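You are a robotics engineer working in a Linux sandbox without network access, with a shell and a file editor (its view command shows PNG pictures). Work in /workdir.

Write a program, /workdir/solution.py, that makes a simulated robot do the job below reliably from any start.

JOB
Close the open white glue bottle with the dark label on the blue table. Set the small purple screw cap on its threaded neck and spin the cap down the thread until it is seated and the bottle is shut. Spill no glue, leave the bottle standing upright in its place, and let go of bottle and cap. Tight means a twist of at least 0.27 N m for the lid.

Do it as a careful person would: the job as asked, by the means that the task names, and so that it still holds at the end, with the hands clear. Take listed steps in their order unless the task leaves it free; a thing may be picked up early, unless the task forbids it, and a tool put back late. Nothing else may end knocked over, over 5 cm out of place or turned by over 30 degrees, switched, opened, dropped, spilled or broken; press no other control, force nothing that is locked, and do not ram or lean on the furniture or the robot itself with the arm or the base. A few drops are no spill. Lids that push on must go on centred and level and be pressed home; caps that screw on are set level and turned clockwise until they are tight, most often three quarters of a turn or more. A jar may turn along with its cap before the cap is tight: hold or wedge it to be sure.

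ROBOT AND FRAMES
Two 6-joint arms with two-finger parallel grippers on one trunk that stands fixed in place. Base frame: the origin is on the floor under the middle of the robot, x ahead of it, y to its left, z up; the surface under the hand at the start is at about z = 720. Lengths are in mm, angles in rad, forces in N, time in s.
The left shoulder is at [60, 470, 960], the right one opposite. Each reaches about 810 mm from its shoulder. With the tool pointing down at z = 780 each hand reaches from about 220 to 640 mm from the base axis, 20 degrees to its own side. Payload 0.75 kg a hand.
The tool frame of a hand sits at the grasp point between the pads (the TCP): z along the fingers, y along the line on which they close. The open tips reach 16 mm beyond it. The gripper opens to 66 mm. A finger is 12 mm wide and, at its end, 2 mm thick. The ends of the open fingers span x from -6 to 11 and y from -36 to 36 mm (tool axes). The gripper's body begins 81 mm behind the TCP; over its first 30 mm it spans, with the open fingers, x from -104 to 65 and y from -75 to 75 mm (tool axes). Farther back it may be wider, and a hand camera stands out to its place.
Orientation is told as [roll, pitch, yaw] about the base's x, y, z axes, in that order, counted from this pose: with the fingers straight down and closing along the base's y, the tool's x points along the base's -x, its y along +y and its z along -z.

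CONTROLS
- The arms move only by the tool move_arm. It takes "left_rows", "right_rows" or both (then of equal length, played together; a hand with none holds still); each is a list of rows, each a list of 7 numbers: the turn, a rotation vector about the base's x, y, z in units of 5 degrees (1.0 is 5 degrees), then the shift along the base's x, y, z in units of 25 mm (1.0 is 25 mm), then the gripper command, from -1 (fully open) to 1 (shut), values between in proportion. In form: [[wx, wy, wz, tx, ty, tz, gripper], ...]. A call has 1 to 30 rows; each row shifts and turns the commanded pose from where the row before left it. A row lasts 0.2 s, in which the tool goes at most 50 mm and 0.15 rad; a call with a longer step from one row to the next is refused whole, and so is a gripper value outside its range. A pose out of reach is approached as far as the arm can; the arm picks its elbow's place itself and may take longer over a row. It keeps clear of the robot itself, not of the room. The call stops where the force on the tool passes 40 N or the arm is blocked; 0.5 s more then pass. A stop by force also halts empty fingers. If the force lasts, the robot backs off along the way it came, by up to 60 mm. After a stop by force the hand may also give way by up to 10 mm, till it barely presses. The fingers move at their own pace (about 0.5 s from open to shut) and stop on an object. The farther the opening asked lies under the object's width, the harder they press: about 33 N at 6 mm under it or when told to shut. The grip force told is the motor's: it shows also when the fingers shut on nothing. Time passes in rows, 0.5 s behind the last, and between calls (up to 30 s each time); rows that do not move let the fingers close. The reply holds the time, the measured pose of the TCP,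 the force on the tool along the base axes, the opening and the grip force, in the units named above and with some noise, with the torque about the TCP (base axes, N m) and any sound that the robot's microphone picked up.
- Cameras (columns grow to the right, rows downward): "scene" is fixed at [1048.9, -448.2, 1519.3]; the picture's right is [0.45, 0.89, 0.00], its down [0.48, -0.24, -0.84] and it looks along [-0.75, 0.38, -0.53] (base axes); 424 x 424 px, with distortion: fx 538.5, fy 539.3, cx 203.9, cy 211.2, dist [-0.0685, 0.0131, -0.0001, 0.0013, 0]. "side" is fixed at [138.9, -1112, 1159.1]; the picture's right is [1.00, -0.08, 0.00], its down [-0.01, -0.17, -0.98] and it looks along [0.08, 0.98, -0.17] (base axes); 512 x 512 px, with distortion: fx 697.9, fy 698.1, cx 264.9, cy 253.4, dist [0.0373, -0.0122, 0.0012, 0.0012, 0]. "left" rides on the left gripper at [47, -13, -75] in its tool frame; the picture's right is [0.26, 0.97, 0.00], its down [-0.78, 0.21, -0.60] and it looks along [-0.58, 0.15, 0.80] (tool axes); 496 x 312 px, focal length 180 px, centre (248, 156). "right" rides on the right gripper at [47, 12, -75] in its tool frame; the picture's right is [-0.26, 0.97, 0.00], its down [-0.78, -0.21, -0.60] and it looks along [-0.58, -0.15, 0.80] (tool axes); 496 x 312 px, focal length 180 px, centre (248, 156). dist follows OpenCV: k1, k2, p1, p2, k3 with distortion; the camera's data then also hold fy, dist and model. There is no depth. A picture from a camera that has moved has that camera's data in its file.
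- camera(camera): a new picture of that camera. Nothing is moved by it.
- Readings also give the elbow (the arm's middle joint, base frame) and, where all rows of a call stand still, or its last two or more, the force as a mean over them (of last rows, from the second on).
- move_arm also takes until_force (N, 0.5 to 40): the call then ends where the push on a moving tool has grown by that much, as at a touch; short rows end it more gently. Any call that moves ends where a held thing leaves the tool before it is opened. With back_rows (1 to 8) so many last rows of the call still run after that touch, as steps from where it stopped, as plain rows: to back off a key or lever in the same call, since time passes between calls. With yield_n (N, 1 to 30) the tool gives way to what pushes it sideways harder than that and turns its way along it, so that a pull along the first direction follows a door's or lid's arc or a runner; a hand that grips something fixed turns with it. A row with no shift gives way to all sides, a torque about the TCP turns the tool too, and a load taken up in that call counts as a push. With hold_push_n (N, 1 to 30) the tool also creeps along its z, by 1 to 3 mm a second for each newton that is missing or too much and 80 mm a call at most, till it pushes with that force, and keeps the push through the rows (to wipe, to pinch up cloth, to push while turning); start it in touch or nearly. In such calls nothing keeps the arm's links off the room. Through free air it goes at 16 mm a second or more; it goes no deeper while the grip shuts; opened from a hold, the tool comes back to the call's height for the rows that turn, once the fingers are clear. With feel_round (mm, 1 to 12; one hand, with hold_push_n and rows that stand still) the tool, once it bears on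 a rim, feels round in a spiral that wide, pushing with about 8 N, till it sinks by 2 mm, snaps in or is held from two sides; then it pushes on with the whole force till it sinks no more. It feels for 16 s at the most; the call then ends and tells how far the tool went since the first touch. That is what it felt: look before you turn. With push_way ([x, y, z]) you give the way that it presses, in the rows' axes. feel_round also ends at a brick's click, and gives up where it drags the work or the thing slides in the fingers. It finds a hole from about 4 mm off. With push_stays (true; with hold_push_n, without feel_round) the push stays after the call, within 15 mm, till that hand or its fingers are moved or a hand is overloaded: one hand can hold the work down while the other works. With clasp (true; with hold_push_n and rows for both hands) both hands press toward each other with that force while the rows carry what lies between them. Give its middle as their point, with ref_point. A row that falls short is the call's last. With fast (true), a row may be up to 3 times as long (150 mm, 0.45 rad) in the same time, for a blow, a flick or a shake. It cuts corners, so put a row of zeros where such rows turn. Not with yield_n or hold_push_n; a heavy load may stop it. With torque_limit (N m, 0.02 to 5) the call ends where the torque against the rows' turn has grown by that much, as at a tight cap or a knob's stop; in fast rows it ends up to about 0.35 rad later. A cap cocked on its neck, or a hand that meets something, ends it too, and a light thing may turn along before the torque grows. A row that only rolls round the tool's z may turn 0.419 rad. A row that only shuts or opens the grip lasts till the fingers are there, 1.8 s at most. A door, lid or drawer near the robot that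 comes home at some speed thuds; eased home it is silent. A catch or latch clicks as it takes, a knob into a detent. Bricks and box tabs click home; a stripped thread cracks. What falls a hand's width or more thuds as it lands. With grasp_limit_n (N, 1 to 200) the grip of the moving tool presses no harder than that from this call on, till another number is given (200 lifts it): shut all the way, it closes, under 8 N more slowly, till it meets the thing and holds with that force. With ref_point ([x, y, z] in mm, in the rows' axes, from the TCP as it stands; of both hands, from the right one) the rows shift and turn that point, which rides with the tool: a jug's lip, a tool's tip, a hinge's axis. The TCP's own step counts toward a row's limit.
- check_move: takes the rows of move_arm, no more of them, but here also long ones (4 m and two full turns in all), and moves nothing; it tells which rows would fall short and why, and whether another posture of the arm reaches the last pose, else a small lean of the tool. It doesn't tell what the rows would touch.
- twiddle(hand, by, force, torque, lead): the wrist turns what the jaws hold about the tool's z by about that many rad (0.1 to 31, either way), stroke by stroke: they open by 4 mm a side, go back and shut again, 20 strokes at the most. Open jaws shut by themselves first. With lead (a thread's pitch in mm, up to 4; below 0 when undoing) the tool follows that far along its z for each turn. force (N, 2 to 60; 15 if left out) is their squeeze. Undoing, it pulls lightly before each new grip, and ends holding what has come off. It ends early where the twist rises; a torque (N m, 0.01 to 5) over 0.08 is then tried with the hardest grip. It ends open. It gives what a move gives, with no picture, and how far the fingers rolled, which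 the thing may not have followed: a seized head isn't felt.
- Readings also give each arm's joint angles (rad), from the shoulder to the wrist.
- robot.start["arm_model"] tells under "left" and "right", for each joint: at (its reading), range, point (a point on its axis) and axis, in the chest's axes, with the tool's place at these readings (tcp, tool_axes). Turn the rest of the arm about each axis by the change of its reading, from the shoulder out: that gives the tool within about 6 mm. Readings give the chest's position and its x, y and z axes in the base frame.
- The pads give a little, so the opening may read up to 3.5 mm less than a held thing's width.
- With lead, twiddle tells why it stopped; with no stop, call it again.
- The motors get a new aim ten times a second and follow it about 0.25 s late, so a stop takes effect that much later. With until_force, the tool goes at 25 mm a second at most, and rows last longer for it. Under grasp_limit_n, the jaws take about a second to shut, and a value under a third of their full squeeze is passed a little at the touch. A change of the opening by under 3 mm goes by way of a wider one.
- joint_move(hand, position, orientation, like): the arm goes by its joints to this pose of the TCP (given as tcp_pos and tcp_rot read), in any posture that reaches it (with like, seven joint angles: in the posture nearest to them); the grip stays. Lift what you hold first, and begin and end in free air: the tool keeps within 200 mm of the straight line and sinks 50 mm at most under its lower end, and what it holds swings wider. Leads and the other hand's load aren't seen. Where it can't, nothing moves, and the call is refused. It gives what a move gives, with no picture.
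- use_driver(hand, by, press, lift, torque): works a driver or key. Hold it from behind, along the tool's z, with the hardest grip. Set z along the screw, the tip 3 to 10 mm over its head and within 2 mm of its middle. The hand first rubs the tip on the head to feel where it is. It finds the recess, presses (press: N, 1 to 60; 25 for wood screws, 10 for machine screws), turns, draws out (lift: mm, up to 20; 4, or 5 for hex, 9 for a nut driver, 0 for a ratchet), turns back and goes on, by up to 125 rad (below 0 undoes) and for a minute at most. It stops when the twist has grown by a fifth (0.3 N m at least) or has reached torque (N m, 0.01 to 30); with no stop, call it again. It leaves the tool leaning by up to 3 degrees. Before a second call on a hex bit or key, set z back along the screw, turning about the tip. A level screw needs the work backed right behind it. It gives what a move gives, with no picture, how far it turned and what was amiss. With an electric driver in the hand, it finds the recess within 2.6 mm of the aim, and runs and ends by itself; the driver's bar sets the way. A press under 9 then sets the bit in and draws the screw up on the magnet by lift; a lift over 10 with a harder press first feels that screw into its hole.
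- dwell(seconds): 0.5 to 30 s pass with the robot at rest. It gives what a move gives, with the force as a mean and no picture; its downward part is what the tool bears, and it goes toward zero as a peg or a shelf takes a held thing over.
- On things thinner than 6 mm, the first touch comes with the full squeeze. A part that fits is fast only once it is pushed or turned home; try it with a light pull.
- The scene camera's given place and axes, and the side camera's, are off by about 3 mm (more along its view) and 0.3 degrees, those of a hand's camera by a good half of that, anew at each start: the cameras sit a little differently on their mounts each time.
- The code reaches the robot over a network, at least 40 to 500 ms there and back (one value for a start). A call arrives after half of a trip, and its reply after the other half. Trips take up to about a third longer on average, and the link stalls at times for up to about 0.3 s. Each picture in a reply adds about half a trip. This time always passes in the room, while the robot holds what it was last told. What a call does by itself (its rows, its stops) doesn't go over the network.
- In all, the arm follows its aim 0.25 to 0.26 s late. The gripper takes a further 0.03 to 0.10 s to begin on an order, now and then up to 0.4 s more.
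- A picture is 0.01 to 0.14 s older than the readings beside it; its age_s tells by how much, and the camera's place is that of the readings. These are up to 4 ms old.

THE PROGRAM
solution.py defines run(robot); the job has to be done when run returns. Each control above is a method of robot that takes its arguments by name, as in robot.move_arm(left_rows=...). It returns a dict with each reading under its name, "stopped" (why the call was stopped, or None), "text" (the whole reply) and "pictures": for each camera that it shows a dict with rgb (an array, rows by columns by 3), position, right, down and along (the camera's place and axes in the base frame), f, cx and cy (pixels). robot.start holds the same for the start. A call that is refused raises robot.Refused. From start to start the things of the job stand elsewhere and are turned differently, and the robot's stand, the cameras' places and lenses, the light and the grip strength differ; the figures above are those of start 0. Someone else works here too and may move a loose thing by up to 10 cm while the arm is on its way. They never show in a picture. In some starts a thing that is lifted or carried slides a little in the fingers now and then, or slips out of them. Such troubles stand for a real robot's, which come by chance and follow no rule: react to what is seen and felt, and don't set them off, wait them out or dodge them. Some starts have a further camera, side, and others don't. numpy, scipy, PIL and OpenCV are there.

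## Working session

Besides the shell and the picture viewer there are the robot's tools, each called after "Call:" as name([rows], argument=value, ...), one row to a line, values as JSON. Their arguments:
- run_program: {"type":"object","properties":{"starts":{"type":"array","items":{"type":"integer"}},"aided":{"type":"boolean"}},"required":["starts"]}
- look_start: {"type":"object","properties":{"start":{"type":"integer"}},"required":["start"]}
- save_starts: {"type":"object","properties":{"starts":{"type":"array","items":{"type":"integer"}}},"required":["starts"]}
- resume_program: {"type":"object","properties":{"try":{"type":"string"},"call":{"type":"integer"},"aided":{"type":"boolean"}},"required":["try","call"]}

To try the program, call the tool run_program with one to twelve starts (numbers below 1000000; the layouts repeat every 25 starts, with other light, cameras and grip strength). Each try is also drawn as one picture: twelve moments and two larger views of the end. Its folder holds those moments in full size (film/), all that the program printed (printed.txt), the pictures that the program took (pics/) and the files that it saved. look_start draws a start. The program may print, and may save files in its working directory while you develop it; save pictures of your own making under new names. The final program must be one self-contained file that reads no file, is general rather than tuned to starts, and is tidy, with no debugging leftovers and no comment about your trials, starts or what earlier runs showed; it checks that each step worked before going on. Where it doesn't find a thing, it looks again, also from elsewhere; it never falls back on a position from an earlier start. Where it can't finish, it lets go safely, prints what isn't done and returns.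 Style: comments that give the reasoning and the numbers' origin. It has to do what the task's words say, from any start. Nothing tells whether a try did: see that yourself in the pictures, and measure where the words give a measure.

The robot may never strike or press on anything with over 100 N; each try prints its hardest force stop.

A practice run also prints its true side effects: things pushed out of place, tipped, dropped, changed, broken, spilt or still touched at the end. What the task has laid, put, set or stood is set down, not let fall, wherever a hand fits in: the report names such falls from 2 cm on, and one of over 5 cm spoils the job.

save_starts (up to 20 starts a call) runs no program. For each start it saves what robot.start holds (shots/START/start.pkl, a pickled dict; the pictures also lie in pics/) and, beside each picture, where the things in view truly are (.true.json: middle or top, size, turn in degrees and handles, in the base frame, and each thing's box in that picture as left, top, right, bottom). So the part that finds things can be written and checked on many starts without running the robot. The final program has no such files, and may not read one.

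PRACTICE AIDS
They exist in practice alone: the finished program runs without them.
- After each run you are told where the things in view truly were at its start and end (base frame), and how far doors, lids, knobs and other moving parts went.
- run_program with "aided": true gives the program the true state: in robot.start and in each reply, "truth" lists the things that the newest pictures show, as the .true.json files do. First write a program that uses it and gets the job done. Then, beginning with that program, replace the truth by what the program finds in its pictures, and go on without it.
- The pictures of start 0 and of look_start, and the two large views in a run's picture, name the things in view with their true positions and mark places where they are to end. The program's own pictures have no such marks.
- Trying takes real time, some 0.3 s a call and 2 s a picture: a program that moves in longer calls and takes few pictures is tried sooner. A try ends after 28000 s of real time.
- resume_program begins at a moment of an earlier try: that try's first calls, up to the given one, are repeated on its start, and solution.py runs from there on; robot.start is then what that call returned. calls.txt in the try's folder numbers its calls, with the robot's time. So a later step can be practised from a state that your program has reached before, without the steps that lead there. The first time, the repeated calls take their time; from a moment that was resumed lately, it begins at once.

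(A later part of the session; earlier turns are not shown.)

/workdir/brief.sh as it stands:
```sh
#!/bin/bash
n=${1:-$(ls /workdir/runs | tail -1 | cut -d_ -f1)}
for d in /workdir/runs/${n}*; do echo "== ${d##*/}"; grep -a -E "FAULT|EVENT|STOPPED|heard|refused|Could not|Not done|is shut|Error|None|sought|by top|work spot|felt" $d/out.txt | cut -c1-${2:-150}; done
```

```bash
cd /workdir; sed -n '/^#139/,/^#185/p' runs/022_start21/out.txt | cut -c1-250; echo; sed -n '/^#19[0-9]/,/^#228/p' runs/022_start24/out.txt | cut -c1-250; echo;  sed -n '/^#243/,/^#287/p' runs/022_start20/out.txt | cut -c1-250; cat seg.py
```

```text
#139 197s see 0.97 bottle [310.1 126.4 807.4] y79 t0.0 ERR [-5.9  0.4  0.4] y2 tt2
#139 gripped | [307.4 118.7 808.6] z [-12.7 -55.3] F -4 3 6 Tz 0.08 w 38.7 24.4 <410 -70 735 y180 t0> <316 126 807 y-103 t2>
#139 198s work spot bottle [280.  -20.  806.5] y71 t0.0 ERR [ -36.  -146.    -0.5] y-6 tt2
#140 lifted | [309.2 117.8 821.8] z [-12.5 -55.4] F 10 -4 -9 Tz -0.09 w 39.3 24.4 <410 -70 735 y180 t0> <317 123 807 y-104 t1>
#145 leg 0.65 18.18 bottle [290.9  50.7 813.8] y71 t5.5 ERR [-7.1 13.7  4.8] y-3 tt22 | [288.4  28.6 818.5] z [-17.4 -54. ] F -9 8 7 Tz 0.07 w 39.0 24.4 <410 -70 735 y180 t0> <298 37 809 y-106 t22>
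#147 set down bottle [299.   52.8 806.5] y71 t0.0 ERR [-6.  15.8 -2.5] y-1 tt22 | [296.3  28.1 817.9] z [-18.  -54.2] F -8 5 15 Tz 0.11 w 39.0 23.8 <410 -70 735 y180 t0> <305 37 809 y-108 t22>
   #149 EVENT glue bottle [305.  37. 809.] -> [309.  69. 807.] y -106.0 t 2 at t= 155.4
#150 let go | [296.1  28.2 817.8] z [-18.2 -54.1] F -1 1 -1 Tz -0.06 w 62.9 0.0 <410 -70 735 y180 t0> <307 70 807 y-107 t1>
#154 255s see 1.12 bottle [303.2  70.8 807.3] y73 t0.0 ERR [-3.8  0.8  0.3] y1 tt1
#155 267s hold [ 35.8  47.7 111.5 -74.1 -77.1  19.8]
#161 282s see 1.95 bottle [303.5  70.8 807.4] y73 t0.0 ERR [-3.5  0.8  1.4] y-0 tt0
#162 step 106.35 | [300.3  65.7 915.2] z [-17.2 -54. ] F -4 2 5 Tz 0.19 w 65.8 0.1 <410 -70 735 y180 t0> <307 70 806 y-107 t0>
#166 295s see 1.81 bottle [303.4  70.8 807.3] y72 t0.0 ERR [-3.6  0.8  1.3] y-1 tt0
#167 step 59.99 | [299.9  62.7 868.9] z [-17.6 -53.9] F -10 6 8 Tz 0.11 w 65.8 0.0 <410 -70 735 y180 t0> <307 70 806 y-107 t0>
#171 308s see 1.68 bottle [303.3  70.8 807.3] y72 t0.0 ERR [-3.7  0.8  1.3] y-1 tt0
#172 step 13.53 | [301.7  63.1 822.4] z [-17.3 -54. ] F -9 5 8 Tz 0.14 w 65.8 0.1 <410 -70 735 y180 t0> <307 70 806 y-107 t0>
#176 320s see 1.26 bottle [303.2  70.6 807.2] y72 t0.0 ERR [-3.8  0.6  1.2] y-1 tt0
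#177 step 1.54 | [301.   62.3 807.6] z [-17.2 -54.1] F -8 6 9 Tz 0.02 w 65.8 0.1 <410 -70 735 y180 t0> <307 70 806 y-107 t0>
#183 345s see 0.95 bottle [303.9  69.4 807.2] y74 t0.0 ERR [-6.1  0.4  0.2] y-1 tt1
#183 gripped | [300.7  61.4 807.3] z [-17.2 -54.1] F -2 2 4 Tz 0.12 w 39.0 23.9 <410 -70 735 y180 t0> <310 69 807 y-105 t1>
#183 345s work spot bottle [280.  -20.  806.5] y71 t0.0 ERR [-30.  -89.   -0.5] y-4 tt1
#184 lifted | [300.6  61.3 816.8] z [-17.2 -54. ] F 7 -5 -16 Tz -0.06 w 38.7 24.4 <410 -70 735 y180 t0> <310 69 816 y-105 t1>
#189 leg 1.05 2.80 bottle [286.4  -4.2 817. ] y73 t0.5 ERR [-3.6  1.8  2. ] y1 tt2 | [280.6 -12.8 815.8] z [-19.8 -53.2] F -8 10 7 Tz -0.15 w 38.7 24.3 <410 -70 735 y180 t0> <290 -6 815 y-108 t2>
#194 leg 0.99 2.87 bottle [281.4 -20.2 819.3] y73 t0.4 ERR [-4.6  0.8  1.3] y2 tt1 | [275.6 -28.  818.1] z [-20.1 -53.1] F -8 11 5 Tz -0.16 w 38.7 23.9 <410 -70 735 y180 t0> <286 -21 818 y-109 t1>
#196 set down bottle [280.  -20.  806.5] y71 t0.0 ERR [-7.   1.  -0.5] y0 tt1 | [277.  -28.  807.2] z [-20.3 -53. ] F -10 10 9 Tz 0.11 w 38.7 24.6 <410 -70 735 y180 t0> <287 -21 807 y-109 t1>
#199 let go | [277.5 -28.7 807.4] z [-20.2 -53. ] F -2 2 1 Tz 0.04 w 62.7 0.0 <410 -70 735 y180 t0> <286 -21 806 y-109 t0>
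#203 413s see 1.11 bottle [281.5 -20.1 807.1] y72 t0.0 ERR [-4.5  0.9  1.1] y1 tt0
#208 425s see 1.12 bottle [281.4 -20.2 807. ] y72 t0.0 ERR [-4.6  0.8  1. ] y1 tt0
#209 step 2.51 | [278.4 -27.7 806.4] z [-17.6 -54. ] F 8 -9 -13 Tz -0.28 w 65.8 0.1 <410 -70 735 y180 t0> <286 -21 806 y-109 t0>
#215 452s see 1.07 bottle [281.3 -20.2 807. ] y74 t0.0 ERR [-5.7  0.8  0. ] y2 tt1
#215 gripped | [277.7 -27.2 806.5] z [-17.2 -54. ] F 5 -5 -6 Tz -0.11 w 38.7 24.6 <410 -70 735 y180 t0> <287 -21 807 y-108 t1>
#222 461s read [ 95.2 100.    0.   78.6] [17.1 50.6  0.  19.1]
#222 461s see cap [405.5 -70.  735.3] y-3 t0.0 ERR [-4.5  0.   0.3] tt0
#227 469s see cap [406.1 -70.6 735.4] y-12 t0.0 ERR [-3.9 -0.6  0.4] tt0
#232 475s see cap [405.7 -71.  735.1] y-20 t0.0 ERR [-4.3 -1.   0.1] tt0
#236 cap gripped [-0.5  0.1  5.3] cap [405.2 -71.  735.1] y-20 t0.0 ERR [-3.8 -1.   0.1] tt0 | [404.9 -71.5 740.4] z [-0.   0.2] F 1 1 6 Tz 0.01 w 28.1 24.0 <409 -70 735 y180 t0> <287 -22 807 y-108 t0>
#239 493s in hand [-1.  -0.   1.3 -0.  -0.   0. ] cap [285.6 -10.  941.9] y-6 t0.7 ERR [-4.4  0.  -2.1] tt1
#239 493s body [0.8] bottle [283.2 -22.6 806.5] y75 t0.1 ERR [-4.8  0.4 -0.5] y3 tt0
#239 493s mouth [0.7] bottle [283.3 -22.7 806.5] y75 t0.1 ERR [-4.7  0.3 -0.5] y3 tt0
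#242 above [ 1.1  0.8 18.5] | [283.9 -23.4 918.1] z [0.  0.3] F 2 3 6 Tz -0.03 w 28.1 24.3 <289 -22 913 y-166 t0> <288 -23 807 y-108 t0>
   FAULT dropenter
#244 enter [-0.   0.8 16. ] | [282.8 -23.5 915.5] z [-0.3  0.2] F -1 -1 4 Tz -0.01 w 0.0 12.0 <288 -23 885 y-163 t0> <288 -23 807 y-108 t0>
#244 on 188.95 | [282.8 -23.5 915.5] z [-0.3  0.2] F -1 -1 4 Tz -0.01 w 0.0 12.0 <288 -23 885 y-163 t0> <288 -23 807 y-108 t0>
#255 520s sought [-0. -0.  1.] cap [282.1 -23.1 884.6] y12 t0.0 ERR [-5.9 -0.1 -0.4] tt0
#259 wound cap [282.8 -23.  884.5] y-5 t0.0 ERR [-5.2  0.  -0.5] tt0 | [282.3 -22.9 936.2] z [0.2 0.2] F 3 3 6 Tz 0.01 w 52.0 0.1 <288 -23 885 y-163 t0> <288 -23 807 y-108 t0>
#261 wound cap [282.8 -23.2 884.4] y-15 t0.0 ERR [-5.2 -0.2 -0.6] tt0 | [282.8 -22.4 901.1] z [-0.1  0.1] F 2 4 6 Tz -0.02 w 52.0 0.1 <288 -23 885 y-163 t0> <288 -23 807 y-108 t0>
#263 at cap [-0.9 -0.1  1.4] | [283.7 -23.1 887.1] z [ 0.2 -0.2] F -2 -4 3 Tz 0.02 w 52.0 0.0 <288 -23 885 y-163 t0> <288 -23 807 y-108 t0>
#267 turn 0.42 | [282.9 -23.1 885.1] z [ 0.3 -0.1] F 3 4 14 Tz 0.12 w 28.1 24.4 <288 -23 884 y173 t0> <288 -23 807 y-108 t0>
#267 545s twist 0.00
#268 turn 0.84 | [282.8 -23.1 884.5] z [ 0.2 -0.1] F 1 3 12 Tz 0.0 w 28.1 24.2 <288 -23 884 y149 t0> <288 -23 806 y-108 t0>
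#268 547s twist -0.06
#269 turn 1.26 | [282.7 -23.1 884.3] z [ 0.2 -0. ] F -8 -15 5 Tz 0.06 w 28.1 24.3 <288 -23 884 y125 t0> <288 -23 807 y-108 t0>
#269 550s twist 0.00
#270 turn 1.68 | [283.  -22.6 884.1] z [0.  0.2] F -1 -3 8 Tz 0.04 w 28.1 24.6 <288 -23 883 y101 t0> <288 -23 806 y-108 t0>
#270 551s twist -0.01
#271 turn 2.10 | [283.2 -22.6 883.9] z [-0.   0.2] F -1 1 9 Tz 0.09 w 28.1 24.0 <288 -23 883 y77 t0> <288 -23 807 y-108 t0>
#271 553s twist 0.03
#272 turn 2.52 | [283.6 -22.7 883.6] z [0.1 0.3] F -0 -1 9 Tz 0.08 w 28.1 24.1 <288 -23 883 y53 t0> <288 -23 806 y-108 t0>
#272 555s twist 0.02
#273 turn 2.94 | [284.  -22.8 883.3] z [0.1 0.3] F 6 11 14 Tz -0.01 w 28.1 24.1 <288 -23 883 y29 t0> <288 -23 806 y-108 t0>
#273 558s twist -0.07
#274 turn 3.36 | [283.9 -23.  882.9] z [0.3 0.6] F -1 -4 9 Tz 0.06 w 28.1 24.2 <288 -23 882 y5 t0> <288 -23 806 y-108 t0>
#274 560s twist 0.00
#275 turn 3.78 | [284.  -23.3 882.6] z [0.2 0.6] F 4 4 11 Tz 0.04 w 28.1 24.0 <288 -23 882 y-20 t0> <288 -23 806 y-108 t0>
#275 562s twist -0.02
#276 turn 3.92 | [284.  -23.4 882.6] z [0.2 0.5] F -0 -2 9 Tz 0.05 w 28.1 24.6 <288 -23 882 y-27 t0> <288 -23 806 y-108 t0>
#276 564s twist -0.01
#277 turn 4.06 | [284.1 -23.4 882.4] z [0.3 0.6] F 7 12 15 Tz 0.01 w 28.1 24.0 <288 -23 882 y-35 t0> <288 -23 806 y-108 t0>
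#277 565s twist -0.05
#278 turn 4.20 | [284.1 -23.4 882.6] z [0.2 0.5] F -1 -4 10 Tz 0.04 w 28.1 24.3 <288 -23 882 y-44 t0> <288 -23 806 y-108 t0>
#278 567s twist -0.02
#279 turn 4.34 | [284.1 -23.4 882.5] z [0.3 0.5] F 8 12 15 Tz 0.15 w 28.1 24.7 <288 -23 882 y-51 t0> <288 -22 806 y-108 t0>
#279 568s twist 0.09
#280 turn 4.48 | [284.  -23.3 882.4] z [0.4 0.5] F 7 12 15 Tz 0.32 w 28.1 24.7 <288 -22 882 y-58 t0> <288 -22 806 y-108 t0>
#282 574s twist 0.25
#283 turn 4.62 | [283.7 -23.3 882.3] z [0.5 0.6] F -2 -5 8 Tz 0.45 w 28.1 23.7 <288 -22 882 y-66 t0> <288 -22 806 y-109 t0>
#285 580s twist 0.39
#293 592s see 0.78 bottle [282.4 -22.2 806.5] y72 t0.0 ERR [-5.6 -0.2  0.5] y1 tt0
#295 lifted | [277.7 -28.6 817.5] z [-17.3 -54. ] F 10 -9 -16 Tz -0.12 w 38.5 23.9 <287 -22 893 y-66 t0> <287 -22 818 y-109 t0>
#300 leg 0.98 3.33 bottle [299.   72.2 818.2] y74 t1.3 ERR [-4.   0.2  1.2] y1 tt0 | [293.6  64.6 816.6] z [-15.  -54.7] F 9 -9 -17 Tz 0.25 w 38.5 23.6 <302 72 892 y-63 t0> <303 72 817 y-107 t0>
#305 leg 0.98 2.87 bottle [309.2 127.6 818.2] y75 t1.7 ERR [-4.8 -1.4  1.2] y-1 tt2 | [304.6 119.7 817.8] z [-13.3 -55.1] F 8 -6 -17 Tz 0.23 w 38.5 23.6 <313 131 892 y-60 t2> <314 129 817 y-104 t2>
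#307 set down bottle [308.3 127.4 806.5] y77 t0.0 ERR [-5.7 -0.6 -0.5] y-0 tt1 | [305.4 118.9 807.6] z [-12.9 -55.3] F -8 5 11 Tz 0.02 w 38.5 23.2 <314 129 882 y-59 t1> <314 128 807 y-103 t1>
#310 let go | [305.2 118.8 807.5] z [-13.  -55.3] F -2 0 0 Tz 0.06 w 62.4 0.0 <315 127 882 y-59 t0> <315 127 806 y-103 t0>
#314 635s see 1.08 bottle [310.6 127.1 807.1] y77 t0.0 ERR [-4.4  0.1  1.1] y0 tt0
#315 639s by top left bottle [309.  125.9 806.5] y117 t0.0 ERR [-6.  -1.1  0.5] y40 tt0
#321 648s see 2.16 bottle [310.8 127.2 807.2] y77 t0.0 ERR [-4.2  0.2  1.2] y-0 tt0
#322 step 50.54 | [310.8 127.2 936.5] z [ 0.2 -0. ] F 2 -3 7 Tz 0.08 w 66.0 0.0 <315 127 882 y-59 t0> <315 127 806 y-103 t0>
#326 653s see 2.15 bottle [310.6 127.2 807.2] y77 t0.0 ERR [-4.4  0.2  1.2] y-0 tt0
#327 step 27.07 | [309.5 126.6 913. ] z [-0.3 -0. ] F 2 -2 7 Tz -0.01 w 66.0 0.1 <315 127 882 y-59 t0> <315 127 806 y-103 t0>
#331 658s see 2.15 bottle [310.3 127.2 807. ] y77 t0.0 ERR [-4.7  0.2  1. ] y-0 tt0
#332 step 6.47 | [309.1 127.6 892.3] z [-0.1 -0.1] F 2 -3 6 Tz 0.01 w 66.0 0.1 <315 127 882 y-59 t0> <315 127 806 y-103 t0>
#336 663s see 2.10 bottle [310.2 127.2 806.9] y77 t0.0 ERR [-4.8  0.2  0.9] y-0 tt0
#337 step 1.12 | [310.  126.6 885.1] z [-0.1 -0.1] F 2 -3 7 Tz 0.01 w 66.0 0.1 <315 127 882 y-59 t0> <315 127 806 y-103 t0>
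#343 673s see 2.08 bottle [310.4 127.3 806.9] y78 t0.0 ERR [-4.6  0.3  0.9] y1 tt0
#343 gripped | [310.  127.3 882.6] z [0.  0.3] F 0 -0 6 Tz 0.02 w 28.6 23.7 <315 127 882 y-59 t0> <315 127 806 y-103 t0>
#344 lifted | [310.3 126.8 894.5] z [0.2 0.1] F -0 -1 -12 Tz 0.07 w 28.6 23.7 <315 127 893 y-59 t0> <316 126 818 y-103 t0>
#349 leg 1.97 1.44 bottle [308.9 124.8 817.3] y117 t1.0 ERR [-5.1  0.8  1.3] y1 tt0 | [308.6 124.7 892.7] z [-0.1  0.3] F -3 6 1 Tz -0.1 w 28.6 23.8 <314 124 891 y-20 t0> <314 124 816 y-64 t0>
#351 set down bottle [309.  125.9 806.5] y117 t0.0 ERR [-3.   0.9 -0.5] y1 tt0 | [308.  125.  882.8] z [-0.3  0.3] F 2 -4 11 Tz 0.03 w 28.6 23.6 <313 125 882 y-20 t0> <312 125 807 y-64 t0>
#354 let go | [307.6 124.6 882.9] z [-0.4  0.1] F -1 2 -1 Tz -0.03 w 52.5 0.0 <312 125 882 y-20 t0> <312 125 806 y-64 t0>
#358 706s see 2.05 bottle [307.3 125.3 806.8] y117 t0.0 ERR [-4.7  0.3  0.8] y1 tt0
#364 716s sought bottle [307.9 125.  806.5] y117 t0.0 ERR [-4.1  0.   0.5] y1 tt0
#368 720s sought [-0.  0.  1.] cap [308.5 125.  883.2] y0 t0.0 ERR [-3.5  0.   1.2] tt0
The bottle is shut and stands in its place.

#197 306s see 0.73 bottle [317.8  -0.6 806.7] y77 t0.0 ERR [1.8 0.4 0.7] y2 tt0
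#199 lifted | [314.7  -8.1 815.8] z [-12.9 -55.2] F 11 -9 -16 Tz -0.06 w 38.6 32.3 <315 -1 889 y-66 t1> <316 -1 814 y75 t1>
#204 leg 0.82 4.52 bottle [304.9  71.2 813. ] y43 t3.5 ERR [1.9 1.2 1. ] y1 tt4 | [297.5  63.1 816.1] z [-42.6 -37.5] F -15 8 7 Tz 0.36 w 38.2 30.9 <307 74 887 y-99 t4> <303 70 812 y42 t4>
#209 leg 1.30 5.06 bottle [303.9  84.4 814.2] y33 t4.2 ERR [1.9 0.4 1.2] y-2 tt4 | [295.1  77.7 816.8] z [-46.7 -32.2] F -16 9 6 Tz 0.36 w 38.2 31.2 <306 87 888 y-106 t4> <302 84 813 y35 t4>
#211 set down bottle [302.   80.6 806.5] y34 t0.0 ERR [ 1.  -1.4 -0.5] y-1 tt3 | [294.3  76.  811. ] z [-46.9 -32.1] F -15 11 12 Tz 0.16 w 38.2 30.2 <303 85 883 y-106 t3> <301 82 807 y35 t3>
   #213 EVENT lid [303.  85. 882.] -> [298.  79. 882.] y -106.0 t 0 at t= 229.1
#214 let go | [294.6  76.  810.6] z [-46.9 -32. ] F -10 7 7 Tz 0.07 w 62.1 0.0 <298 79 882 y-106 t0> <298 79 806 y35 t0>
#218 331s see 1.42 bottle [300.   79.8 806.9] y36 t0.0 ERR [2.  0.8 0.9] y1 tt0
#224 337s sought bottle [300.5  79.5 806.5] y34 t0.0 ERR [2.5 0.5 0.5] y-1 tt0
#228 340s sought [0. 0. 1.] cap [300.2  79.5 883.3] y-2 t0.0 ERR [2.2 0.5 1.3] tt0

#243 367s read [100.   42.5  77.8  82.4] [81.8 21.3 10.   5.3]
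#243 367s read
#243 367s read [ 0.   3.7 18.8  0. ] [ 5.6  0.  28.1  0. ]
#243 367s read
#243 367s read
#243 367s read [ 0.   3.7 31.2  0. ] [ 0.   6.7 11.2  0. ]
#243 367s read [ 0.  19.6 16.9  0. ]
#243 367s read [ 0.   0.  37.5  0. ] [ 0.   0.  33.8  0. ]
#243 367s sought [0. 0. 1.] cap [303.7  19.2 735.3] y3 t0.0 ERR [ 3.7 -1.8  0.3] tt0
#243 371s by top left bottle [290.8 225.6 806.5] y93 t0.0 ERR [ 34.8 -42.4   0.5] y19 tt0
#249 377s see 2.23 bottle [261.1 265.6 806.1] y73 t0.0 ERR [ 5.1 -2.4  0.1] y-1 tt0
#250 step 50.89 | [260.4 265.4 936.9] z [-0.1  0.1] F 1 0 7 Tz 0.03 w 65.9 0.1 <300 21 735 y-139 t0> <256 268 806 y-106 t0>
#254 381s see 2.22 bottle [261.5 265.5 806.1] y73 t0.0 ERR [ 5.5 -2.5  0.1] y-1 tt0
#255 step 27.56 | [259.9 266.2 913.5] z [-0.1  0.4] F 0 -2 7 Tz 0.02 w 65.9 0.0 <300 21 735 y-139 t0> <256 268 806 y-106 t0>
#259 384s see 2.21 bottle [261.3 265.9 806.2] y74 t0.0 ERR [ 5.3 -2.1  0.2] y0 tt0
#260 step 6.14 | [259.4 265.  891.8] z [-0.3 -0. ] F 0 -1 6 Tz -0.05 w 65.9 0.0 <300 21 735 y-139 t0> <256 268 806 y-106 t0>
#264 388s see 2.21 bottle [261.4 265.7 806.2] y74 t0.0 ERR [ 5.4 -2.3  0.2] y0 tt0
#265 step 1.05 | [260.6 265.  885.8] z [0.1 0. ] F 2 -1 7 Tz 0.13 w 65.9 0.1 <300 21 735 y-139 t0> <256 268 806 y-106 t0>
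#271 395s see 1.90 bottle [260.8 266.  806.2] y75 t0.0 ERR [ 4.8 -2.  -0.8] y1 tt0
#271 gripped | [260.8 266.  883.6] z [-0.   0.4] F -1 3 2 Tz -0.04 w 23.4 23.5 <300 21 735 y-139 t0> <256 268 807 y-106 t0>
#272 lifted | [260.1 266.  898.5] z [ 0.4 -0.2] F 1 -2 -6 Tz 0.0 w 23.4 23.1 <300 21 735 y-139 t0> <256 267 807 y-105 t0>
#277 leg 1.59 37.88 bottle [277.3 239.7 816.5] y103 t10.8 ERR [ 6.3 -3.3  7.5] y7 tt18 | [292.8 226.9 896.4] z [0.4 0. ] F -6 9 4 Tz -0.13 w 23.0 22.9 <300 21 735 y-139 t0> <271 243 809 y-84 t18>
#279 set down bottle [267.5 252.6 806.5] y103 t0.0 ERR [ 2.5 -1.4 -1.5] y5 tt11 | [280.2 249.2 896.3] z [ 8.7 -9.9] F 2 3 23 Tz 0.05 w 23.0 22.9 <300 21 735 y-139 t0> <265 254 808 y-82 t11>
   #281 EVENT glue bottle [265. 254. 808.] -> [250. 261. 806.] y -84.0 t 0 at t= 326.4
#282 let go | [278.  249.9 891.9] z [ 7.8 -9.5] F -1 -1 6 Tz 0.05 w 47.0 0.1 <300 21 735 y-139 t0> <250 261 806 y-84 t0>
#286 450s see 2.10 bottle [255.7 257.7 806.1] y97 t0.0 ERR [ 5.7 -3.3  0.1] y1 tt0
#287 457s by top left bottle [287.2 218.9 806.5] y92 t0.0 ERR [ 37.2 -42.1   0.5] y-4 tt0
import sys,pickle,glob
import numpy as np
np.set_printoptions(precision=1,suppress=True,linewidth=200)
L=pickle.load(open(glob.glob(f'runs/{sys.argv[1]}/log.pkl')[0],'rb')); a=sys.argv[2]
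for i in range(int(sys.argv[3]),int(sys.argv[4])+1):
    n,k,r=L[i]
    if 't' not in r or n=='camera': continue
    print('#%d %s %d t=%.1f'%(i,n[:5],len(k.get(a+'_rows',[])),r['t']),np.array(r[a+'_tcp_pos']),'F',np.round(r[a+'_contact_force']),'w',r[a+'_gripper_width'],r[a+'_finger_force'],{x:y for x,y in k.items() if x in('grasp_limit_n','hold_push_n')} or '',*['<%d %d %d y%d t%d>'%(*t['centre'],t['yaw'],t['tilt']) for t in r.get('truth',[]) if t['name'] in('lid','glue bottle')])
```

Call:
run_program(starts=[25,26,27,28,29,30,31,32,33,34,110,211], aided=true)

```text
start 25: the program ran to its end; ended at 209 s after 232 calls; force stops 0; side effects: none; picture: runs/023_start25/film.png
truly, at the start (base frame, mm): glue bottle middle [324.0, -25.0, 806.0], turned 37.0 degrees; cleaner spray trigger middle [470.0, -390.0, 900.0], turned to -0.0 degrees (shut 0.0, open 20.0); lid middle [360.0, -120.0, 735.0], turned 180.0 degrees; ankle boot middle [588.0, 260.0, 772.0], turned -179.0 degrees; cleaner spray middle [470.0, -420.0, 832.0], turned -90.0 degrees
truly, at the end (base frame, mm): glue bottle middle [324.0, -24.0, 806.0], turned 35.0 degrees; lid middle [324.0, -24.0, 882.0], turned -124.0 degrees; cleaner spray trigger middle [470.0, -390.0, 900.0], turned to -0.0 degrees (shut 0.0, open 20.0); cleaner spray middle [470.0, -420.0, 832.0], turned -90.0 degrees; ankle boot middle [588.0, 260.0, 772.0], turned -179.0 degrees; ankle boot middle [598.0, 364.0, 772.0], turned 180.0 degrees
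truly, parts that move: cleaner spray trigger turns from 0 (shut) to 20 (open) degrees: -0 at the start, -0 to -0 on the way, -0 at the end

start 26: the program ran to its end; ended at 198 s after 196 calls; force stops 0; side effects: none; picture: runs/023_start26/film.png
truly, at the start (base frame, mm): glue bottle middle [463.0, 99.0, 806.0], turned 10.0 degrees; lid middle [460.0, -120.0, 735.0], turned 180.0 degrees; cleaner spray middle [570.0, -420.0, 832.0], turned -90.0 degrees
truly, at the end (base frame, mm): glue bottle middle [464.0, 99.0, 806.0], turned 7.0 degrees; lid middle [464.0, 99.0, 882.0], turned 5.0 degrees; cleaner spray middle [570.0, -420.0, 832.0], turned -90.0 degrees
truly, parts that move: cleaner spray trigger turns from 0 (shut) to 20 (open) degrees: -0 at the start, -0 to -0 on the way, -0 at the end

start 27: the program ran to its end; ended at 262 s after 283 calls; force stops 0; side effects: none; picture: runs/023_start27/film.png
truly, at the start (base frame, mm): glue bottle middle [329.0, 148.0, 806.0], turned 6.0 degrees; lid middle [460.0, -70.0, 735.0], turned 180.0 degrees; cleaner spray trigger middle [570.0, -340.0, 900.0], turned to -0.0 degrees (shut 0.0, open 20.0)
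truly, at the end (base frame, mm): glue bottle middle [331.0, 145.0, 806.0], turned 6.0 degrees; lid middle [331.0, 145.0, 882.0], turned 8.0 degrees; cleaner spray trigger middle [570.0, -340.0, 900.0], turned to -0.0 degrees (shut 0.0, open 20.0); cleaner spray middle [570.0, -370.0, 832.0], turned -90.0 degrees
truly, parts that move: cleaner spray trigger turns from 0 (shut) to 20 (open) degrees: -0 at the start, -0 to -0 on the way, -0 at the end

start 28: the program ran to its end; ended at 319 s after 286 calls; force stops 0; side effects: none; picture: runs/023_start28/film.png
truly, at the start (base frame, mm): glue bottle middle [395.0, 142.0, 806.0], turned -178.0 degrees; lid middle [410.0, -70.0, 735.0], turned 180.0 degrees; cleaner spray trigger middle [520.0, -340.0, 900.0], turned to -0.0 degrees (shut 0.0, open 20.0)
truly, at the end (base frame, mm): glue bottle middle [395.0, 144.0, 806.0], turned -177.0 degrees; lid middle [395.0, 144.0, 882.0], turned 30.0 degrees; cleaner spray trigger middle [520.0, -340.0, 900.0], turned to -0.0 degrees (shut 0.0, open 20.0); cleaner spray middle [520.0, -370.0, 832.0], turned -90.0 degrees
truly, parts that move: cleaner spray trigger turns from 0 (shut) to 20 (open) degrees: -0 at the start, -0 to -0 on the way, -0 at the end

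start 29: the program ran to its end; ended at 362 s after 320 calls; force stops 0; side effects: none; picture: runs/023_start29/film.png
truly, at the start (base frame, mm): glue bottle middle [500.0, 130.0, 806.0], turned -145.0 degrees; lid middle [460.0, -70.0, 735.0], turned -180.0 degrees; cleaner spray trigger middle [570.0, -339.0, 900.0], turned to -0.0 degrees (shut 0.0, open 20.0); cleaner spray middle [570.0, -370.0, 832.0], turned -90.0 degrees
truly, at the end (base frame, mm): glue bottle middle [501.0, 129.0, 806.0], turned -144.0 degrees; lid middle [501.0, 129.0, 882.0], turned 18.0 degrees; cleaner spray trigger middle [570.0, -339.0, 900.0], turned to -0.0 degrees (shut 0.0, open 20.0); cleaner spray middle [570.0, -370.0, 832.0], turned -90.0 degrees
truly, parts that move: cleaner spray trigger turns from 0 (shut) to 20 (open) degrees: -0 at the start, -0 to -0 on the way, -0 at the end

start 30: the program ran to its end; ended at 218 s after 235 calls; force stops 0; side effects: none; picture: runs/023_start30/film.png
truly, at the start (base frame, mm): glue bottle middle [313.0, -1.0, 806.0], turned 22.0 degrees; cleaner spray trigger middle [520.0, -390.0, 900.0], turned to -0.0 degrees (shut 0.0, open 20.0); lid middle [410.0, -120.0, 735.0], turned 180.0 degrees; cleaner spray middle [520.0, -420.0, 832.0], turned -90.0 degrees; ankle boot middle [638.0, 260.0, 772.0], turned -179.0 degrees
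truly, at the end (base frame, mm): glue bottle middle [312.0, -3.0, 806.0], turned 19.0 degrees; lid middle [312.0, -3.0, 882.0], turned -151.0 degrees; cleaner spray trigger middle [520.0, -390.0, 900.0], turned to -0.0 degrees (shut 0.0, open 20.0); cleaner spray middle [520.0, -420.0, 832.0], turned -90.0 degrees
truly, parts that move: cleaner spray trigger turns from 0 (shut) to 20 (open) degrees: -0 at the start, -0 to -0 on the way, -0 at the end

start 31: the program ran to its end; ended at 287 s after 277 calls; force stops 0; side effects: none; picture: runs/023_start31/film.png
truly, at the start (base frame, mm): glue bottle middle [294.0, 99.0, 806.0], turned 121.0 degrees; lid middle [410.0, -70.0, 735.0], turned 180.0 degrees; cleaner spray trigger middle [520.0, -340.0, 900.0], turned to -0.0 degrees (shut 0.0, open 20.0); ankle boot middle [638.0, 310.0, 772.0], turned -179.0 degrees
truly, at the end (base frame, mm): glue bottle middle [293.0, 97.0, 806.0], turned 120.0 degrees; lid middle [293.0, 97.0, 882.0], turned -29.0 degrees; cleaner spray trigger middle [520.0, -340.0, 900.0], turned to -0.0 degrees (shut 0.0, open 20.0); cleaner spray middle [520.0, -370.0, 832.0], turned -90.0 degrees
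truly, parts that move: cleaner spray trigger turns from 0 (shut) to 20 (open) degrees: -0 at the start, -0 to -0 on the way, -0 at the end

start 32: the program ran to its end; ended at 225 s after 186 calls; force stops 0; side effects: none; picture: runs/023_start32/film.png
truly, at the start (base frame, mm): glue bottle middle [298.0, 175.0, 806.0], turned 43.0 degrees; lid middle [410.0, -20.0, 735.0], turned -180.0 degrees; cleaner spray trigger middle [520.0, -289.0, 900.0], turned to -0.0 degrees (shut 0.0, open 20.0); ankle boot middle [638.0, 360.0, 772.0], turned -179.0 degrees; ankle boot middle [648.0, 464.0, 772.0], turned 180.0 degrees; cleaner spray middle [520.0, -320.0, 832.0], turned -90.0 degrees
truly, at the end (base frame, mm): glue bottle middle [298.0, 174.0, 806.0], turned 44.0 degrees; lid middle [298.0, 174.0, 882.0], turned -95.0 degrees; cleaner spray trigger middle [520.0, -289.0, 900.0], turned to -0.0 degrees (shut 0.0, open 20.0); cleaner spray middle [520.0, -320.0, 832.0], turned -90.0 degrees; bar of soap middle [510.0, -445.0, 735.0], turned -90.0 degrees
truly, parts that move: cleaner spray trigger turns from 0 (shut) to 20 (open) degrees: -0 at the start, -0 to -0 on the way, -0 at the end

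start 33: the program ran to its end; ended at 258 s after 315 calls; force stops 0; side effects: none; picture: runs/023_start33/film.png
truly, at the start (base frame, mm): glue bottle middle [491.0, 107.0, 806.0], turned 51.0 degrees; lid middle [460.0, -70.0, 735.0], turned -180.0 degrees; cleaner spray trigger middle [570.0, -339.0, 900.0], turned to -0.0 degrees (shut 0.0, open 20.0); cleaner spray middle [570.0, -370.0, 832.0], turned -90.0 degrees; ankle boot middle [688.0, 310.0, 772.0], turned -179.0 degrees
truly, at the end (base frame, mm): glue bottle middle [490.0, 108.0, 806.0], turned 51.0 degrees; lid middle [490.0, 108.0, 882.0], turned -134.0 degrees; cleaner spray trigger middle [570.0, -339.0, 900.0], turned to -0.0 degrees (shut 0.0, open 20.0); cleaner spray middle [570.0, -370.0, 832.0], turned -90.0 degrees
truly, parts that move: cleaner spray trigger turns from 0 (shut) to 20 (open) degrees: -0 at the start, -0 to -0 on the way, -0 at the end

start 34: the program ran to its end; ended at 167 s after 133 calls; force stops 0; side effects: none; picture: runs/023_start34/film.png
truly, at the start (base frame, mm): glue bottle middle [363.0, -65.0, 806.0], turned -88.0 degrees; cleaner spray trigger middle [570.0, -340.0, 900.0], turned to -0.0 degrees (shut 0.0, open 20.0); lid middle [460.0, -70.0, 735.0], turned 180.0 degrees; cleaner spray middle [570.0, -370.0, 832.0], turned -90.0 degrees
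truly, at the end (base frame, mm): glue bottle middle [364.0, -66.0, 806.0], turned -89.0 degrees; lid middle [364.0, -66.0, 882.0], turned -76.0 degrees; cleaner spray trigger middle [570.0, -340.0, 900.0], turned to -0.0 degrees (shut 0.0, open 20.0); cleaner spray middle [570.0, -370.0, 832.0], turned -90.0 degrees
truly, parts that move: cleaner spray trigger turns from 0 (shut) to 20 (open) degrees: -0 at the start, -0 to -0 on the way, -0 at the end

start 110: the program ran to its end; ended at 305 s after 237 calls; force stops 0; side effects: none; picture: runs/023_start110/film.png
truly, at the start (base frame, mm): glue bottle middle [568.0, 71.0, 806.0], turned -41.0 degrees; lid middle [460.0, -70.0, 735.0], turned -180.0 degrees; cleaner spray trigger middle [570.0, -339.0, 900.0], turned to -0.0 degrees (shut 0.0, open 20.0); cleaner spray middle [570.0, -370.0, 832.0], turned -90.0 degrees
truly, at the end (base frame, mm): glue bottle middle [568.0, 72.0, 806.0], turned -42.0 degrees; cleaner spray trigger middle [570.0, -339.0, 900.0], turned to -0.0 degrees (shut 0.0, open 20.0); lid middle [568.0, 72.0, 882.0], turned -58.0 degrees; cleaner spray middle [570.0, -370.0, 832.0], turned -90.0 degrees
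truly, parts that move: cleaner spray trigger turns from 0 (shut) to 20 (open) degrees: -0 at the start, -0 to -0 on the way, -0 at the end

start 211: the program ran to its end; ended at 432 s after 370 calls; force stops 0; side effects: none; picture: runs/023_start211/film.png
truly, at the start (base frame, mm): glue bottle middle [548.0, -25.0, 806.0], turned -8.0 degrees; lid middle [460.0, -70.0, 735.0], turned -180.0 degrees; cleaner spray trigger middle [570.0, -339.0, 900.0], turned to -0.0 degrees (shut 0.0, open 20.0); cleaner spray middle [570.0, -370.0, 832.0], turned -90.0 degrees
truly, at the end (base frame, mm): glue bottle middle [549.0, -25.0, 806.0], turned -9.0 degrees; cleaner spray trigger middle [570.0, -339.0, 900.0], turned to -0.0 degrees (shut 0.0, open 20.0); lid middle [549.0, -25.0, 882.0], turned -27.0 degrees; cleaner spray middle [570.0, -370.0, 832.0], turned -90.0 degrees
truly, parts that move: cleaner spray trigger turns from 0 (shut) to 20 (open) degrees: -0 at the start, -0 to -0 on the way, -0 at the end
```

```bash
cd /workdir; ./brief.sh 023 200 | grep -v -E "sought|by top|work spot"; python3 slides.py 023; for d in runs/023*; do grep -a -E "enter" $d/out.txt | cut -c1-90;  grep -a -E " turn | twist" $d/out.txt | tail -2 | cut -c1-20 | tr '\n' ' '; echo; done
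```

```text
== 023_start110
The bottle is shut and stands in its place.
== 023_start211
   #161 STOPPED move_arm stopped in row 5 (right hand): it sank and bears again, or is held from two sides; the commanded pose is now the measured one
#161 felt 177.59 | [326.5 -38.2 903.7] z [0.6 1.2] F 2 3 3 Tz -0.08 w 28.2 22.7 <324 -35 898 y-173 t19> <319 -40 807 y-63 t2>
   #186 STOPPED move_arm stopped in row 5 (right hand): it sank and bears again, or is held from two sides; the commanded pose is now the measured one
#186 felt 176.50 | [329.8 -35.5 899.6] z [1.7 2. ] F 2 3 2 Tz -0.05 w 28.1 22.6 <327 -33 894 y-173 t15> <323 -38 807 y-62 t3>
   #193 EVENT lid [463. -65. 740.] -> [458. -72. 735.] y 174.0 t 0 at t= 225.1
   #233 STOPPED move_arm stopped in row 5 (right hand): it sank and bears again, or is held from two sides; the commanded pose is now the measured one
#233 felt 165.44 | [334.8 -38.6 894.1] z [0.2 1.6] F 2 3 1 Tz -0.01 w 28.2 23.0 <330 -39 886 y-173 t7> <325 -40 807 y-61 t3>
The bottle is shut and stands in its place.
== 023_start25
The bottle is shut and stands in its place.
== 023_start26
The bottle is shut and stands in its place.
== 023_start27
The bottle is shut and stands in its place.
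== 023_start28
   #221 EVENT lid [391. 145. 883.] -> [399. 139. 882.] y -25.0 t 0 at t= 258.7
The bottle is shut and stands in its place.
== 023_start29
   #256 EVENT lid [493. 131. 883.] -> [501. 127. 882.] y -28.0 t 0 at t= 299.0
The bottle is shut and stands in its place.
== 023_start30
   #129 STOPPED move_arm stopped in row 5 (right hand): it sank and bears again, or is held from two sides; the commanded pose is now the measured one
#129 felt 162.86 | [316.5  -3.1 889.9] z [1.2 0.7] F 0 -1 -1 Tz -0.01 w 28.2 27.2 <314 -3 885 y-164 t1> <315 -3 807 y89 t1>
The bottle is shut and stands in its place.
== 023_start31
The bottle is shut and stands in its place.
== 023_start32
The bottle is shut and stands in its place.
== 023_start33
   #211 EVENT glue bottle [318. -42. 816.] -> [394.  12. 807.] y 114.0 t 2 at t= 190.4
   #211 EVENT lid [318. -42. 891.] -> [396.  13. 882.] y -70.0 t 2 at t= 190.4
The bottle is shut and stands in its place.
== 023_start34
   #79 STOPPED move_arm stopped in row 5 (right hand): it sank and bears again, or is held from two sides; the commanded pose is now the measured one
#79 felt 164.96 | [369.  -65.8 891. ] z [-9.9 12.3] F 2 2 3 Tz -0.04 w 28.0 31.8 <363 -66 885 y-173 t1> <364 -66 807 y-88 t0>
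The bottle is shut and stands in its place.
023_start110 #176 t=236 left glue bottle slid [14. -1.  4.] tilt 0 -> 0 z 807.0 -> 807.0 w 39.1 33.1
023_start29 #254 t=296 left glue bottle slid [ 0. -0. -6.] tilt 2 -> 3 z 810.0 -> 808.0 w 36.0 32.5
023_start29 #292 t=338 left lid slid [-0. -4. -0.] tilt 0 -> 0 z 893.0 -> 894.0 w 28.4 31.3
023_start31 #250 t=264 left lid slid [ 1.  0. 16.] tilt 0 -> 0 z 882.0 -> 882.0 w 28.5 32.9
023_start33 #211 left force 0.1 40.5
023_start33 #211 t=190 left glue bottle slid [18.  0.  7.] tilt 0 -> 2 z 816.0 -> 807.0 w 40.5 0.1
#117 enter [1.4 0.1 5.7] | [322.2 -38.5 907.4] z [0.3 0.8] F 1 1 5 Tz -0.05 w 28.2 32.0 <3
#164 turn 5.46 | [31 #166 413s twist 0.47 
#160 enter [ 1.7  2.7 13.7] | [323.6 -39.8 912.9] z [0.6 0.7] F 5 7 13 Tz -0.03 w 28.4 23.
#169 enter [ 0.7  1.4 10.9] | [326.5 -37.7 907.5] z [0.3 0.7] F 3 5 6 Tz 0.0 w 28.2 22.7 <
#177 enter [ 0.7  1.2 10.7] | [326.3 -35.9 907.2] z [0.4 0.5] F 3 4 7 Tz -0.01 w 28.2 23.0
#185 enter [ 1.6  2.3 13.7] | [328.3 -34.4 909.8] z [0.5 1.1] F 5 10 13 Tz 0.0 w 28.2 22.5
#232 enter [ 2.3  2.7 15.5] | [334.2 -36.2 917.1] z [0.8 1.4] F 6 10 16 Tz -0.02 w 28.2 22
#280 turn 5.32 | [33 #282 661s twist 0.47 
#129 enter [0.4 0.6 7.5] | [326.6 -24.1 908.6] z [0.5 0.7] F 2 3 6 Tz 0.04 w 28.4 29.1 <32
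#162 turn 4.62 | [32 #164 330s twist 0.40 
#117 enter [ 0.4 -0.3  6.4] | [320.2 -42.7 905.1] z [-0.4  0. ] F 1 2 6 Tz 0.02 w 28.4 25.
#150 turn 4.62 | [32 #152 317s twist 0.42 
#160 enter [0.3 0.9 7.8] | [322.8 -40.2 907. ] z [0.3 0.3] F 3 5 5 Tz 0.06 w 28.3 23.1 <32
#193 turn 4.62 | [32 #195 371s twist 0.44 
#162 enter [0.6 0.3 5. ] | [285.3 -20.4 909.7] z [0.5 0.7] F 0 3 6 Tz 0.06 w 27.9 32.1 <28
#195 turn 4.62 | [28 #197 422s twist 0.47 
#167 enter [-0.3 -0.   7.2] | [325.8 -38.4 908. ] z [0.  0.4] F 3 4 5 Tz -0.02 w 28.1 30.1
#203 turn 4.76 | [32 #205 450s twist 0.41 
#128 enter [ 1.4  2.7 12.6] | [317.2  -0.7 912.6] z [0.9 1. ] F 8 18 17 Tz -0.06 w 28.3 27
#165 turn 4.90 | [31 #167 344s twist 0.49 
#156 enter [-0.4  0.3  6.9] | [282.6 -22.1 907.6] z [ 0.1 -0. ] F 2 4 6 Tz 0.01 w 27.9 31.
#189 turn 4.62 | [28 #191 404s twist 0.47 
#112 enter [-1.   0.3  7.8] | [265.1 -21.3 905.8] z [-1.6  7.9] F 3 2 6 Tz 0.04 w 28.4 24.
#145 turn 4.62 | [26 #147 324s twist 0.48 
#165 enter [1.1 0.6 7.2] | [320.5 -39.5 906.7] z [0.  0.5] F 2 2 6 Tz 0.0 w 28.4 31.5 <317
#198 turn 4.62 | [32 #200 351s twist 0.45 
#78 enter [ 2.5  2.  15.5] | [372.3 -65.1 914.5] z [-10.   12.6] F 10 6 17 Tz 0.08 w 28.0 
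#113 turn 4.62 | [36 #115 295s twist 0.39 
```

```bash
cd /workdir; python3 slides.py 00 01 020 021 022 2>&1 | grep -v "lid slid \[ *-\?[0-4]\. *-\?[0-4]\. *-\?[0-4]\.\]" | tail -50; python3 seg.py 023_start33 left 203 222; python3 seg.py 023_start110 left 170 190; python3 seg.py 023_start31 left 243 265
```

```text
Traceback (most recent call last):
  File "/workdir/slides.py", line 18, in <module>
    L,link,arms=load(d); last={}
                ~~~~^^^
  File "/workdir/slides.py", line 7, in load
    class R: start=L[0][2]
  File "/workdir/slides.py", line 7, in R
    class R: start=L[0][2]
                   ~~~~^^^
KeyError: 2
#203 move_ 0 t=180.2 [323.7 -49.5 806.4] F [-0.  2.  3.] w 38.5 31.6 {'grasp_limit_n': 200} <318 -42 806 y115 t0> <318 -42 882 y-69 t0>
#204 move_ 0 t=182.4 [323.7 -49.5 806.4] F [-0.  2.  2.] w 38.5 31.8  <318 -42 806 y115 t0> <318 -42 882 y-69 t0>
#205 joint 0 t=184.8 [323.7 -49.5 806.4] F [0. 1. 3.] w 38.5 31.8  <318 -42 806 y115 t0> <318 -42 882 y-69 t0>
#210 move_ 4 t=186.7 [323.7 -49.2 815.8] F [  6.  -9. -17.] w 38.5 32.3  <318 -42 816 y115 t0> <318 -42 891 y-69 t0>
#211 move_ 16 t=190.4 [397.9   9.  825.6] F [-3.  2. -6.] w 40.5 0.1  <394 12 807 y114 t2> <396 13 882 y-70 t2>
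#216 move_ 2 t=191.9 [397.4   7.  827.7] F [  5.  -4. -14.] w 39.6 32.9  <394 10 809 y114 t1> <395 10 884 y-70 t1>
#217 move_ 4 t=193.3 [397.7   6.8 825.3] F [-9.  8. 10.] w 39.6 33.1  <394 10 807 y114 t1> <395 10 882 y-70 t1>
#218 move_ 2 t=194.2 [397.8   6.7 825.3] F [-5.  4.  6.] w 39.6 33.6  <394 10 807 y114 t1> <395 10 882 y-70 t1>
#219 move_ 2 t=195.2 [397.9   6.6 825.3] F [-5.  4.  5.] w 45.5 0.0 {'grasp_limit_n': 200} <393 9 806 y114 t0> <393 9 882 y-70 t0>
#220 move_ 2 t=196.4 [398.1   6.5 825.4] F [-6.  6.  5.] w 63.6 0.1 {'grasp_limit_n': 200} <393 9 806 y114 t0> <393 9 882 y-70 t0>
#170 move_ 0 t=227.8 [313.7 -55.1 804.8] F [ 1. -2.  2.] w 38.8 31.9  <319 -41 807 y-61 t0> <319 -41 882 y-77 t0>
#171 joint 0 t=231.1 [313.7 -55.  804.8] F [-0. -1.  3.] w 38.8 32.7  <319 -41 807 y-61 t0> <319 -41 882 y-77 t0>
#176 move_ 4 t=235.8 [315.5 -54.5 819.5] F [  6. -11. -17.] w 39.1 33.1  <321 -43 807 y-59 t0> <321 -43 882 y-75 t0>
#177 move_ 2 t=237.1 [314.5 -56.5 819.5] F [-7. 11. 12.] w 39.1 33.4  <321 -45 806 y-60 t0> <321 -45 882 y-76 t0>
#178 move_ 2 t=238.3 [314.6 -56.5 819.5] F [ 2. -5.  4.] w 39.1 32.9  <321 -45 806 y-60 t0> <321 -45 881 y-76 t0>
#179 move_ 2 t=239.6 [314.5 -56.4 819.6] F [ 3. -5.  5.] w 39.1 33.3  <321 -45 807 y-60 t0> <320 -45 882 y-76 t0>
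#180 move_ 16 t=243.7 [401.8 -20.9 818.9] F [-9. 10. 12.] w 39.1 32.9  <406 -8 807 y-54 t1> <407 -8 882 y-70 t1>
#185 move_ 2 t=247.2 [400.5 -21.2 819.1] F [ 10. -13. -16.] w 39.1 33.4  <405 -9 807 y-54 t1> <405 -10 882 y-70 t1>
#186 move_ 3 t=248.7 [400.  -22.2 818.8] F [-7. 10. 13.] w 39.1 33.0  <405 -10 807 y-54 t0> <404 -10 882 y-70 t0>
#187 move_ 2 t=250.0 [400.1 -22.4 818.8] F [-7. 10. 11.] w 39.1 33.1  <405 -10 807 y-54 t0> <404 -10 882 y-70 t0>
#188 move_ 2 t=251.5 [399.4 -21.8 813.6] F [-5.  9.  8.] w 45.3 0.0 {'grasp_limit_n': 200} <405 -10 806 y-54 t0> <405 -10 882 y-70 t0>
#189 move_ 2 t=253.0 [399.4 -22.  813.7] F [-4.  7.  6.] w 63.2 0.1 {'grasp_limit_n': 200} <405 -10 806 y-54 t0> <405 -10 882 y-70 t0>
#243 move_ 2 t=255.8 [300.7  99.3 885.1] F [ 3. -2.  6.] w 65.5 0.1  <296 99 806 y93 t0> <296 99 882 y-56 t0>
#244 move_ 2 t=259.5 [300.3  99.3 883.7] F [-3.  5.  4.] w 29.0 8.7 {'grasp_limit_n': 7} <296 99 806 y93 t0> <296 99 882 y-56 t0>
#245 move_ 2 t=260.6 [300.3  99.2 883.7] F [-3.  4.  4.] w 28.3 31.8 {'grasp_limit_n': 200} <296 99 806 y93 t0> <296 99 882 y-56 t0>
#250 move_ 4 t=264.0 [301.5  98.  899.3] F [ 3. -5. -9.] w 28.5 32.9  <297 99 807 y93 t0> <297 99 882 y-56 t0>
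#251 move_ 2 t=265.1 [301.5  98.7 899. ] F [ 1. -4.  9.] w 28.5 33.3  <297 100 807 y93 t0> <297 99 882 y-56 t0>
#252 move_ 2 t=266.2 [301.6  98.7 899. ] F [ 2. -3. 13.] w 28.5 33.0  <297 100 807 y93 t0> <297 99 882 y-56 t0>
#253 move_ 2 t=267.4 [301.7  98.5 899. ] F [  6. -10.  19.] w 28.5 33.3  <297 99 807 y93 t0> <297 99 882 y-56 t0>
#254 move_ 17 t=271.5 [297.7  96.5 898.9] F [-0. -2. 15.] w 28.5 33.0  <292 97 806 y120 t0> <293 97 882 y-29 t0>
#259 move_ 2 t=274.0 [298.6  96.1 899.1] F [-8. 13. -0.] w 28.5 32.4  <293 97 807 y121 t0> <293 97 882 y-29 t0>
#260 move_ 2 t=275.1 [298.7  96.2 899. ] F [ 4. -9. 20.] w 28.5 33.4  <293 97 807 y120 t0> <294 97 882 y-29 t0>
#261 move_ 2 t=276.2 [298.8  96.2 899. ] F [ 0.  0. 16.] w 28.5 32.9  <293 97 807 y120 t0> <294 97 882 y-29 t0>
#262 move_ 2 t=277.6 [297.8  97.6 891.9] F [ 1. -2.  7.] w 34.5 0.0 {'grasp_limit_n': 200} <293 97 806 y120 t0> <293 97 882 y-29 t0>
#263 move_ 2 t=278.9 [297.8  97.8 891.5] F [ 0. -2.  6.] w 52.5 0.0 {'grasp_limit_n': 200} <293 97 806 y120 t0> <293 97 882 y-29 t0>
```

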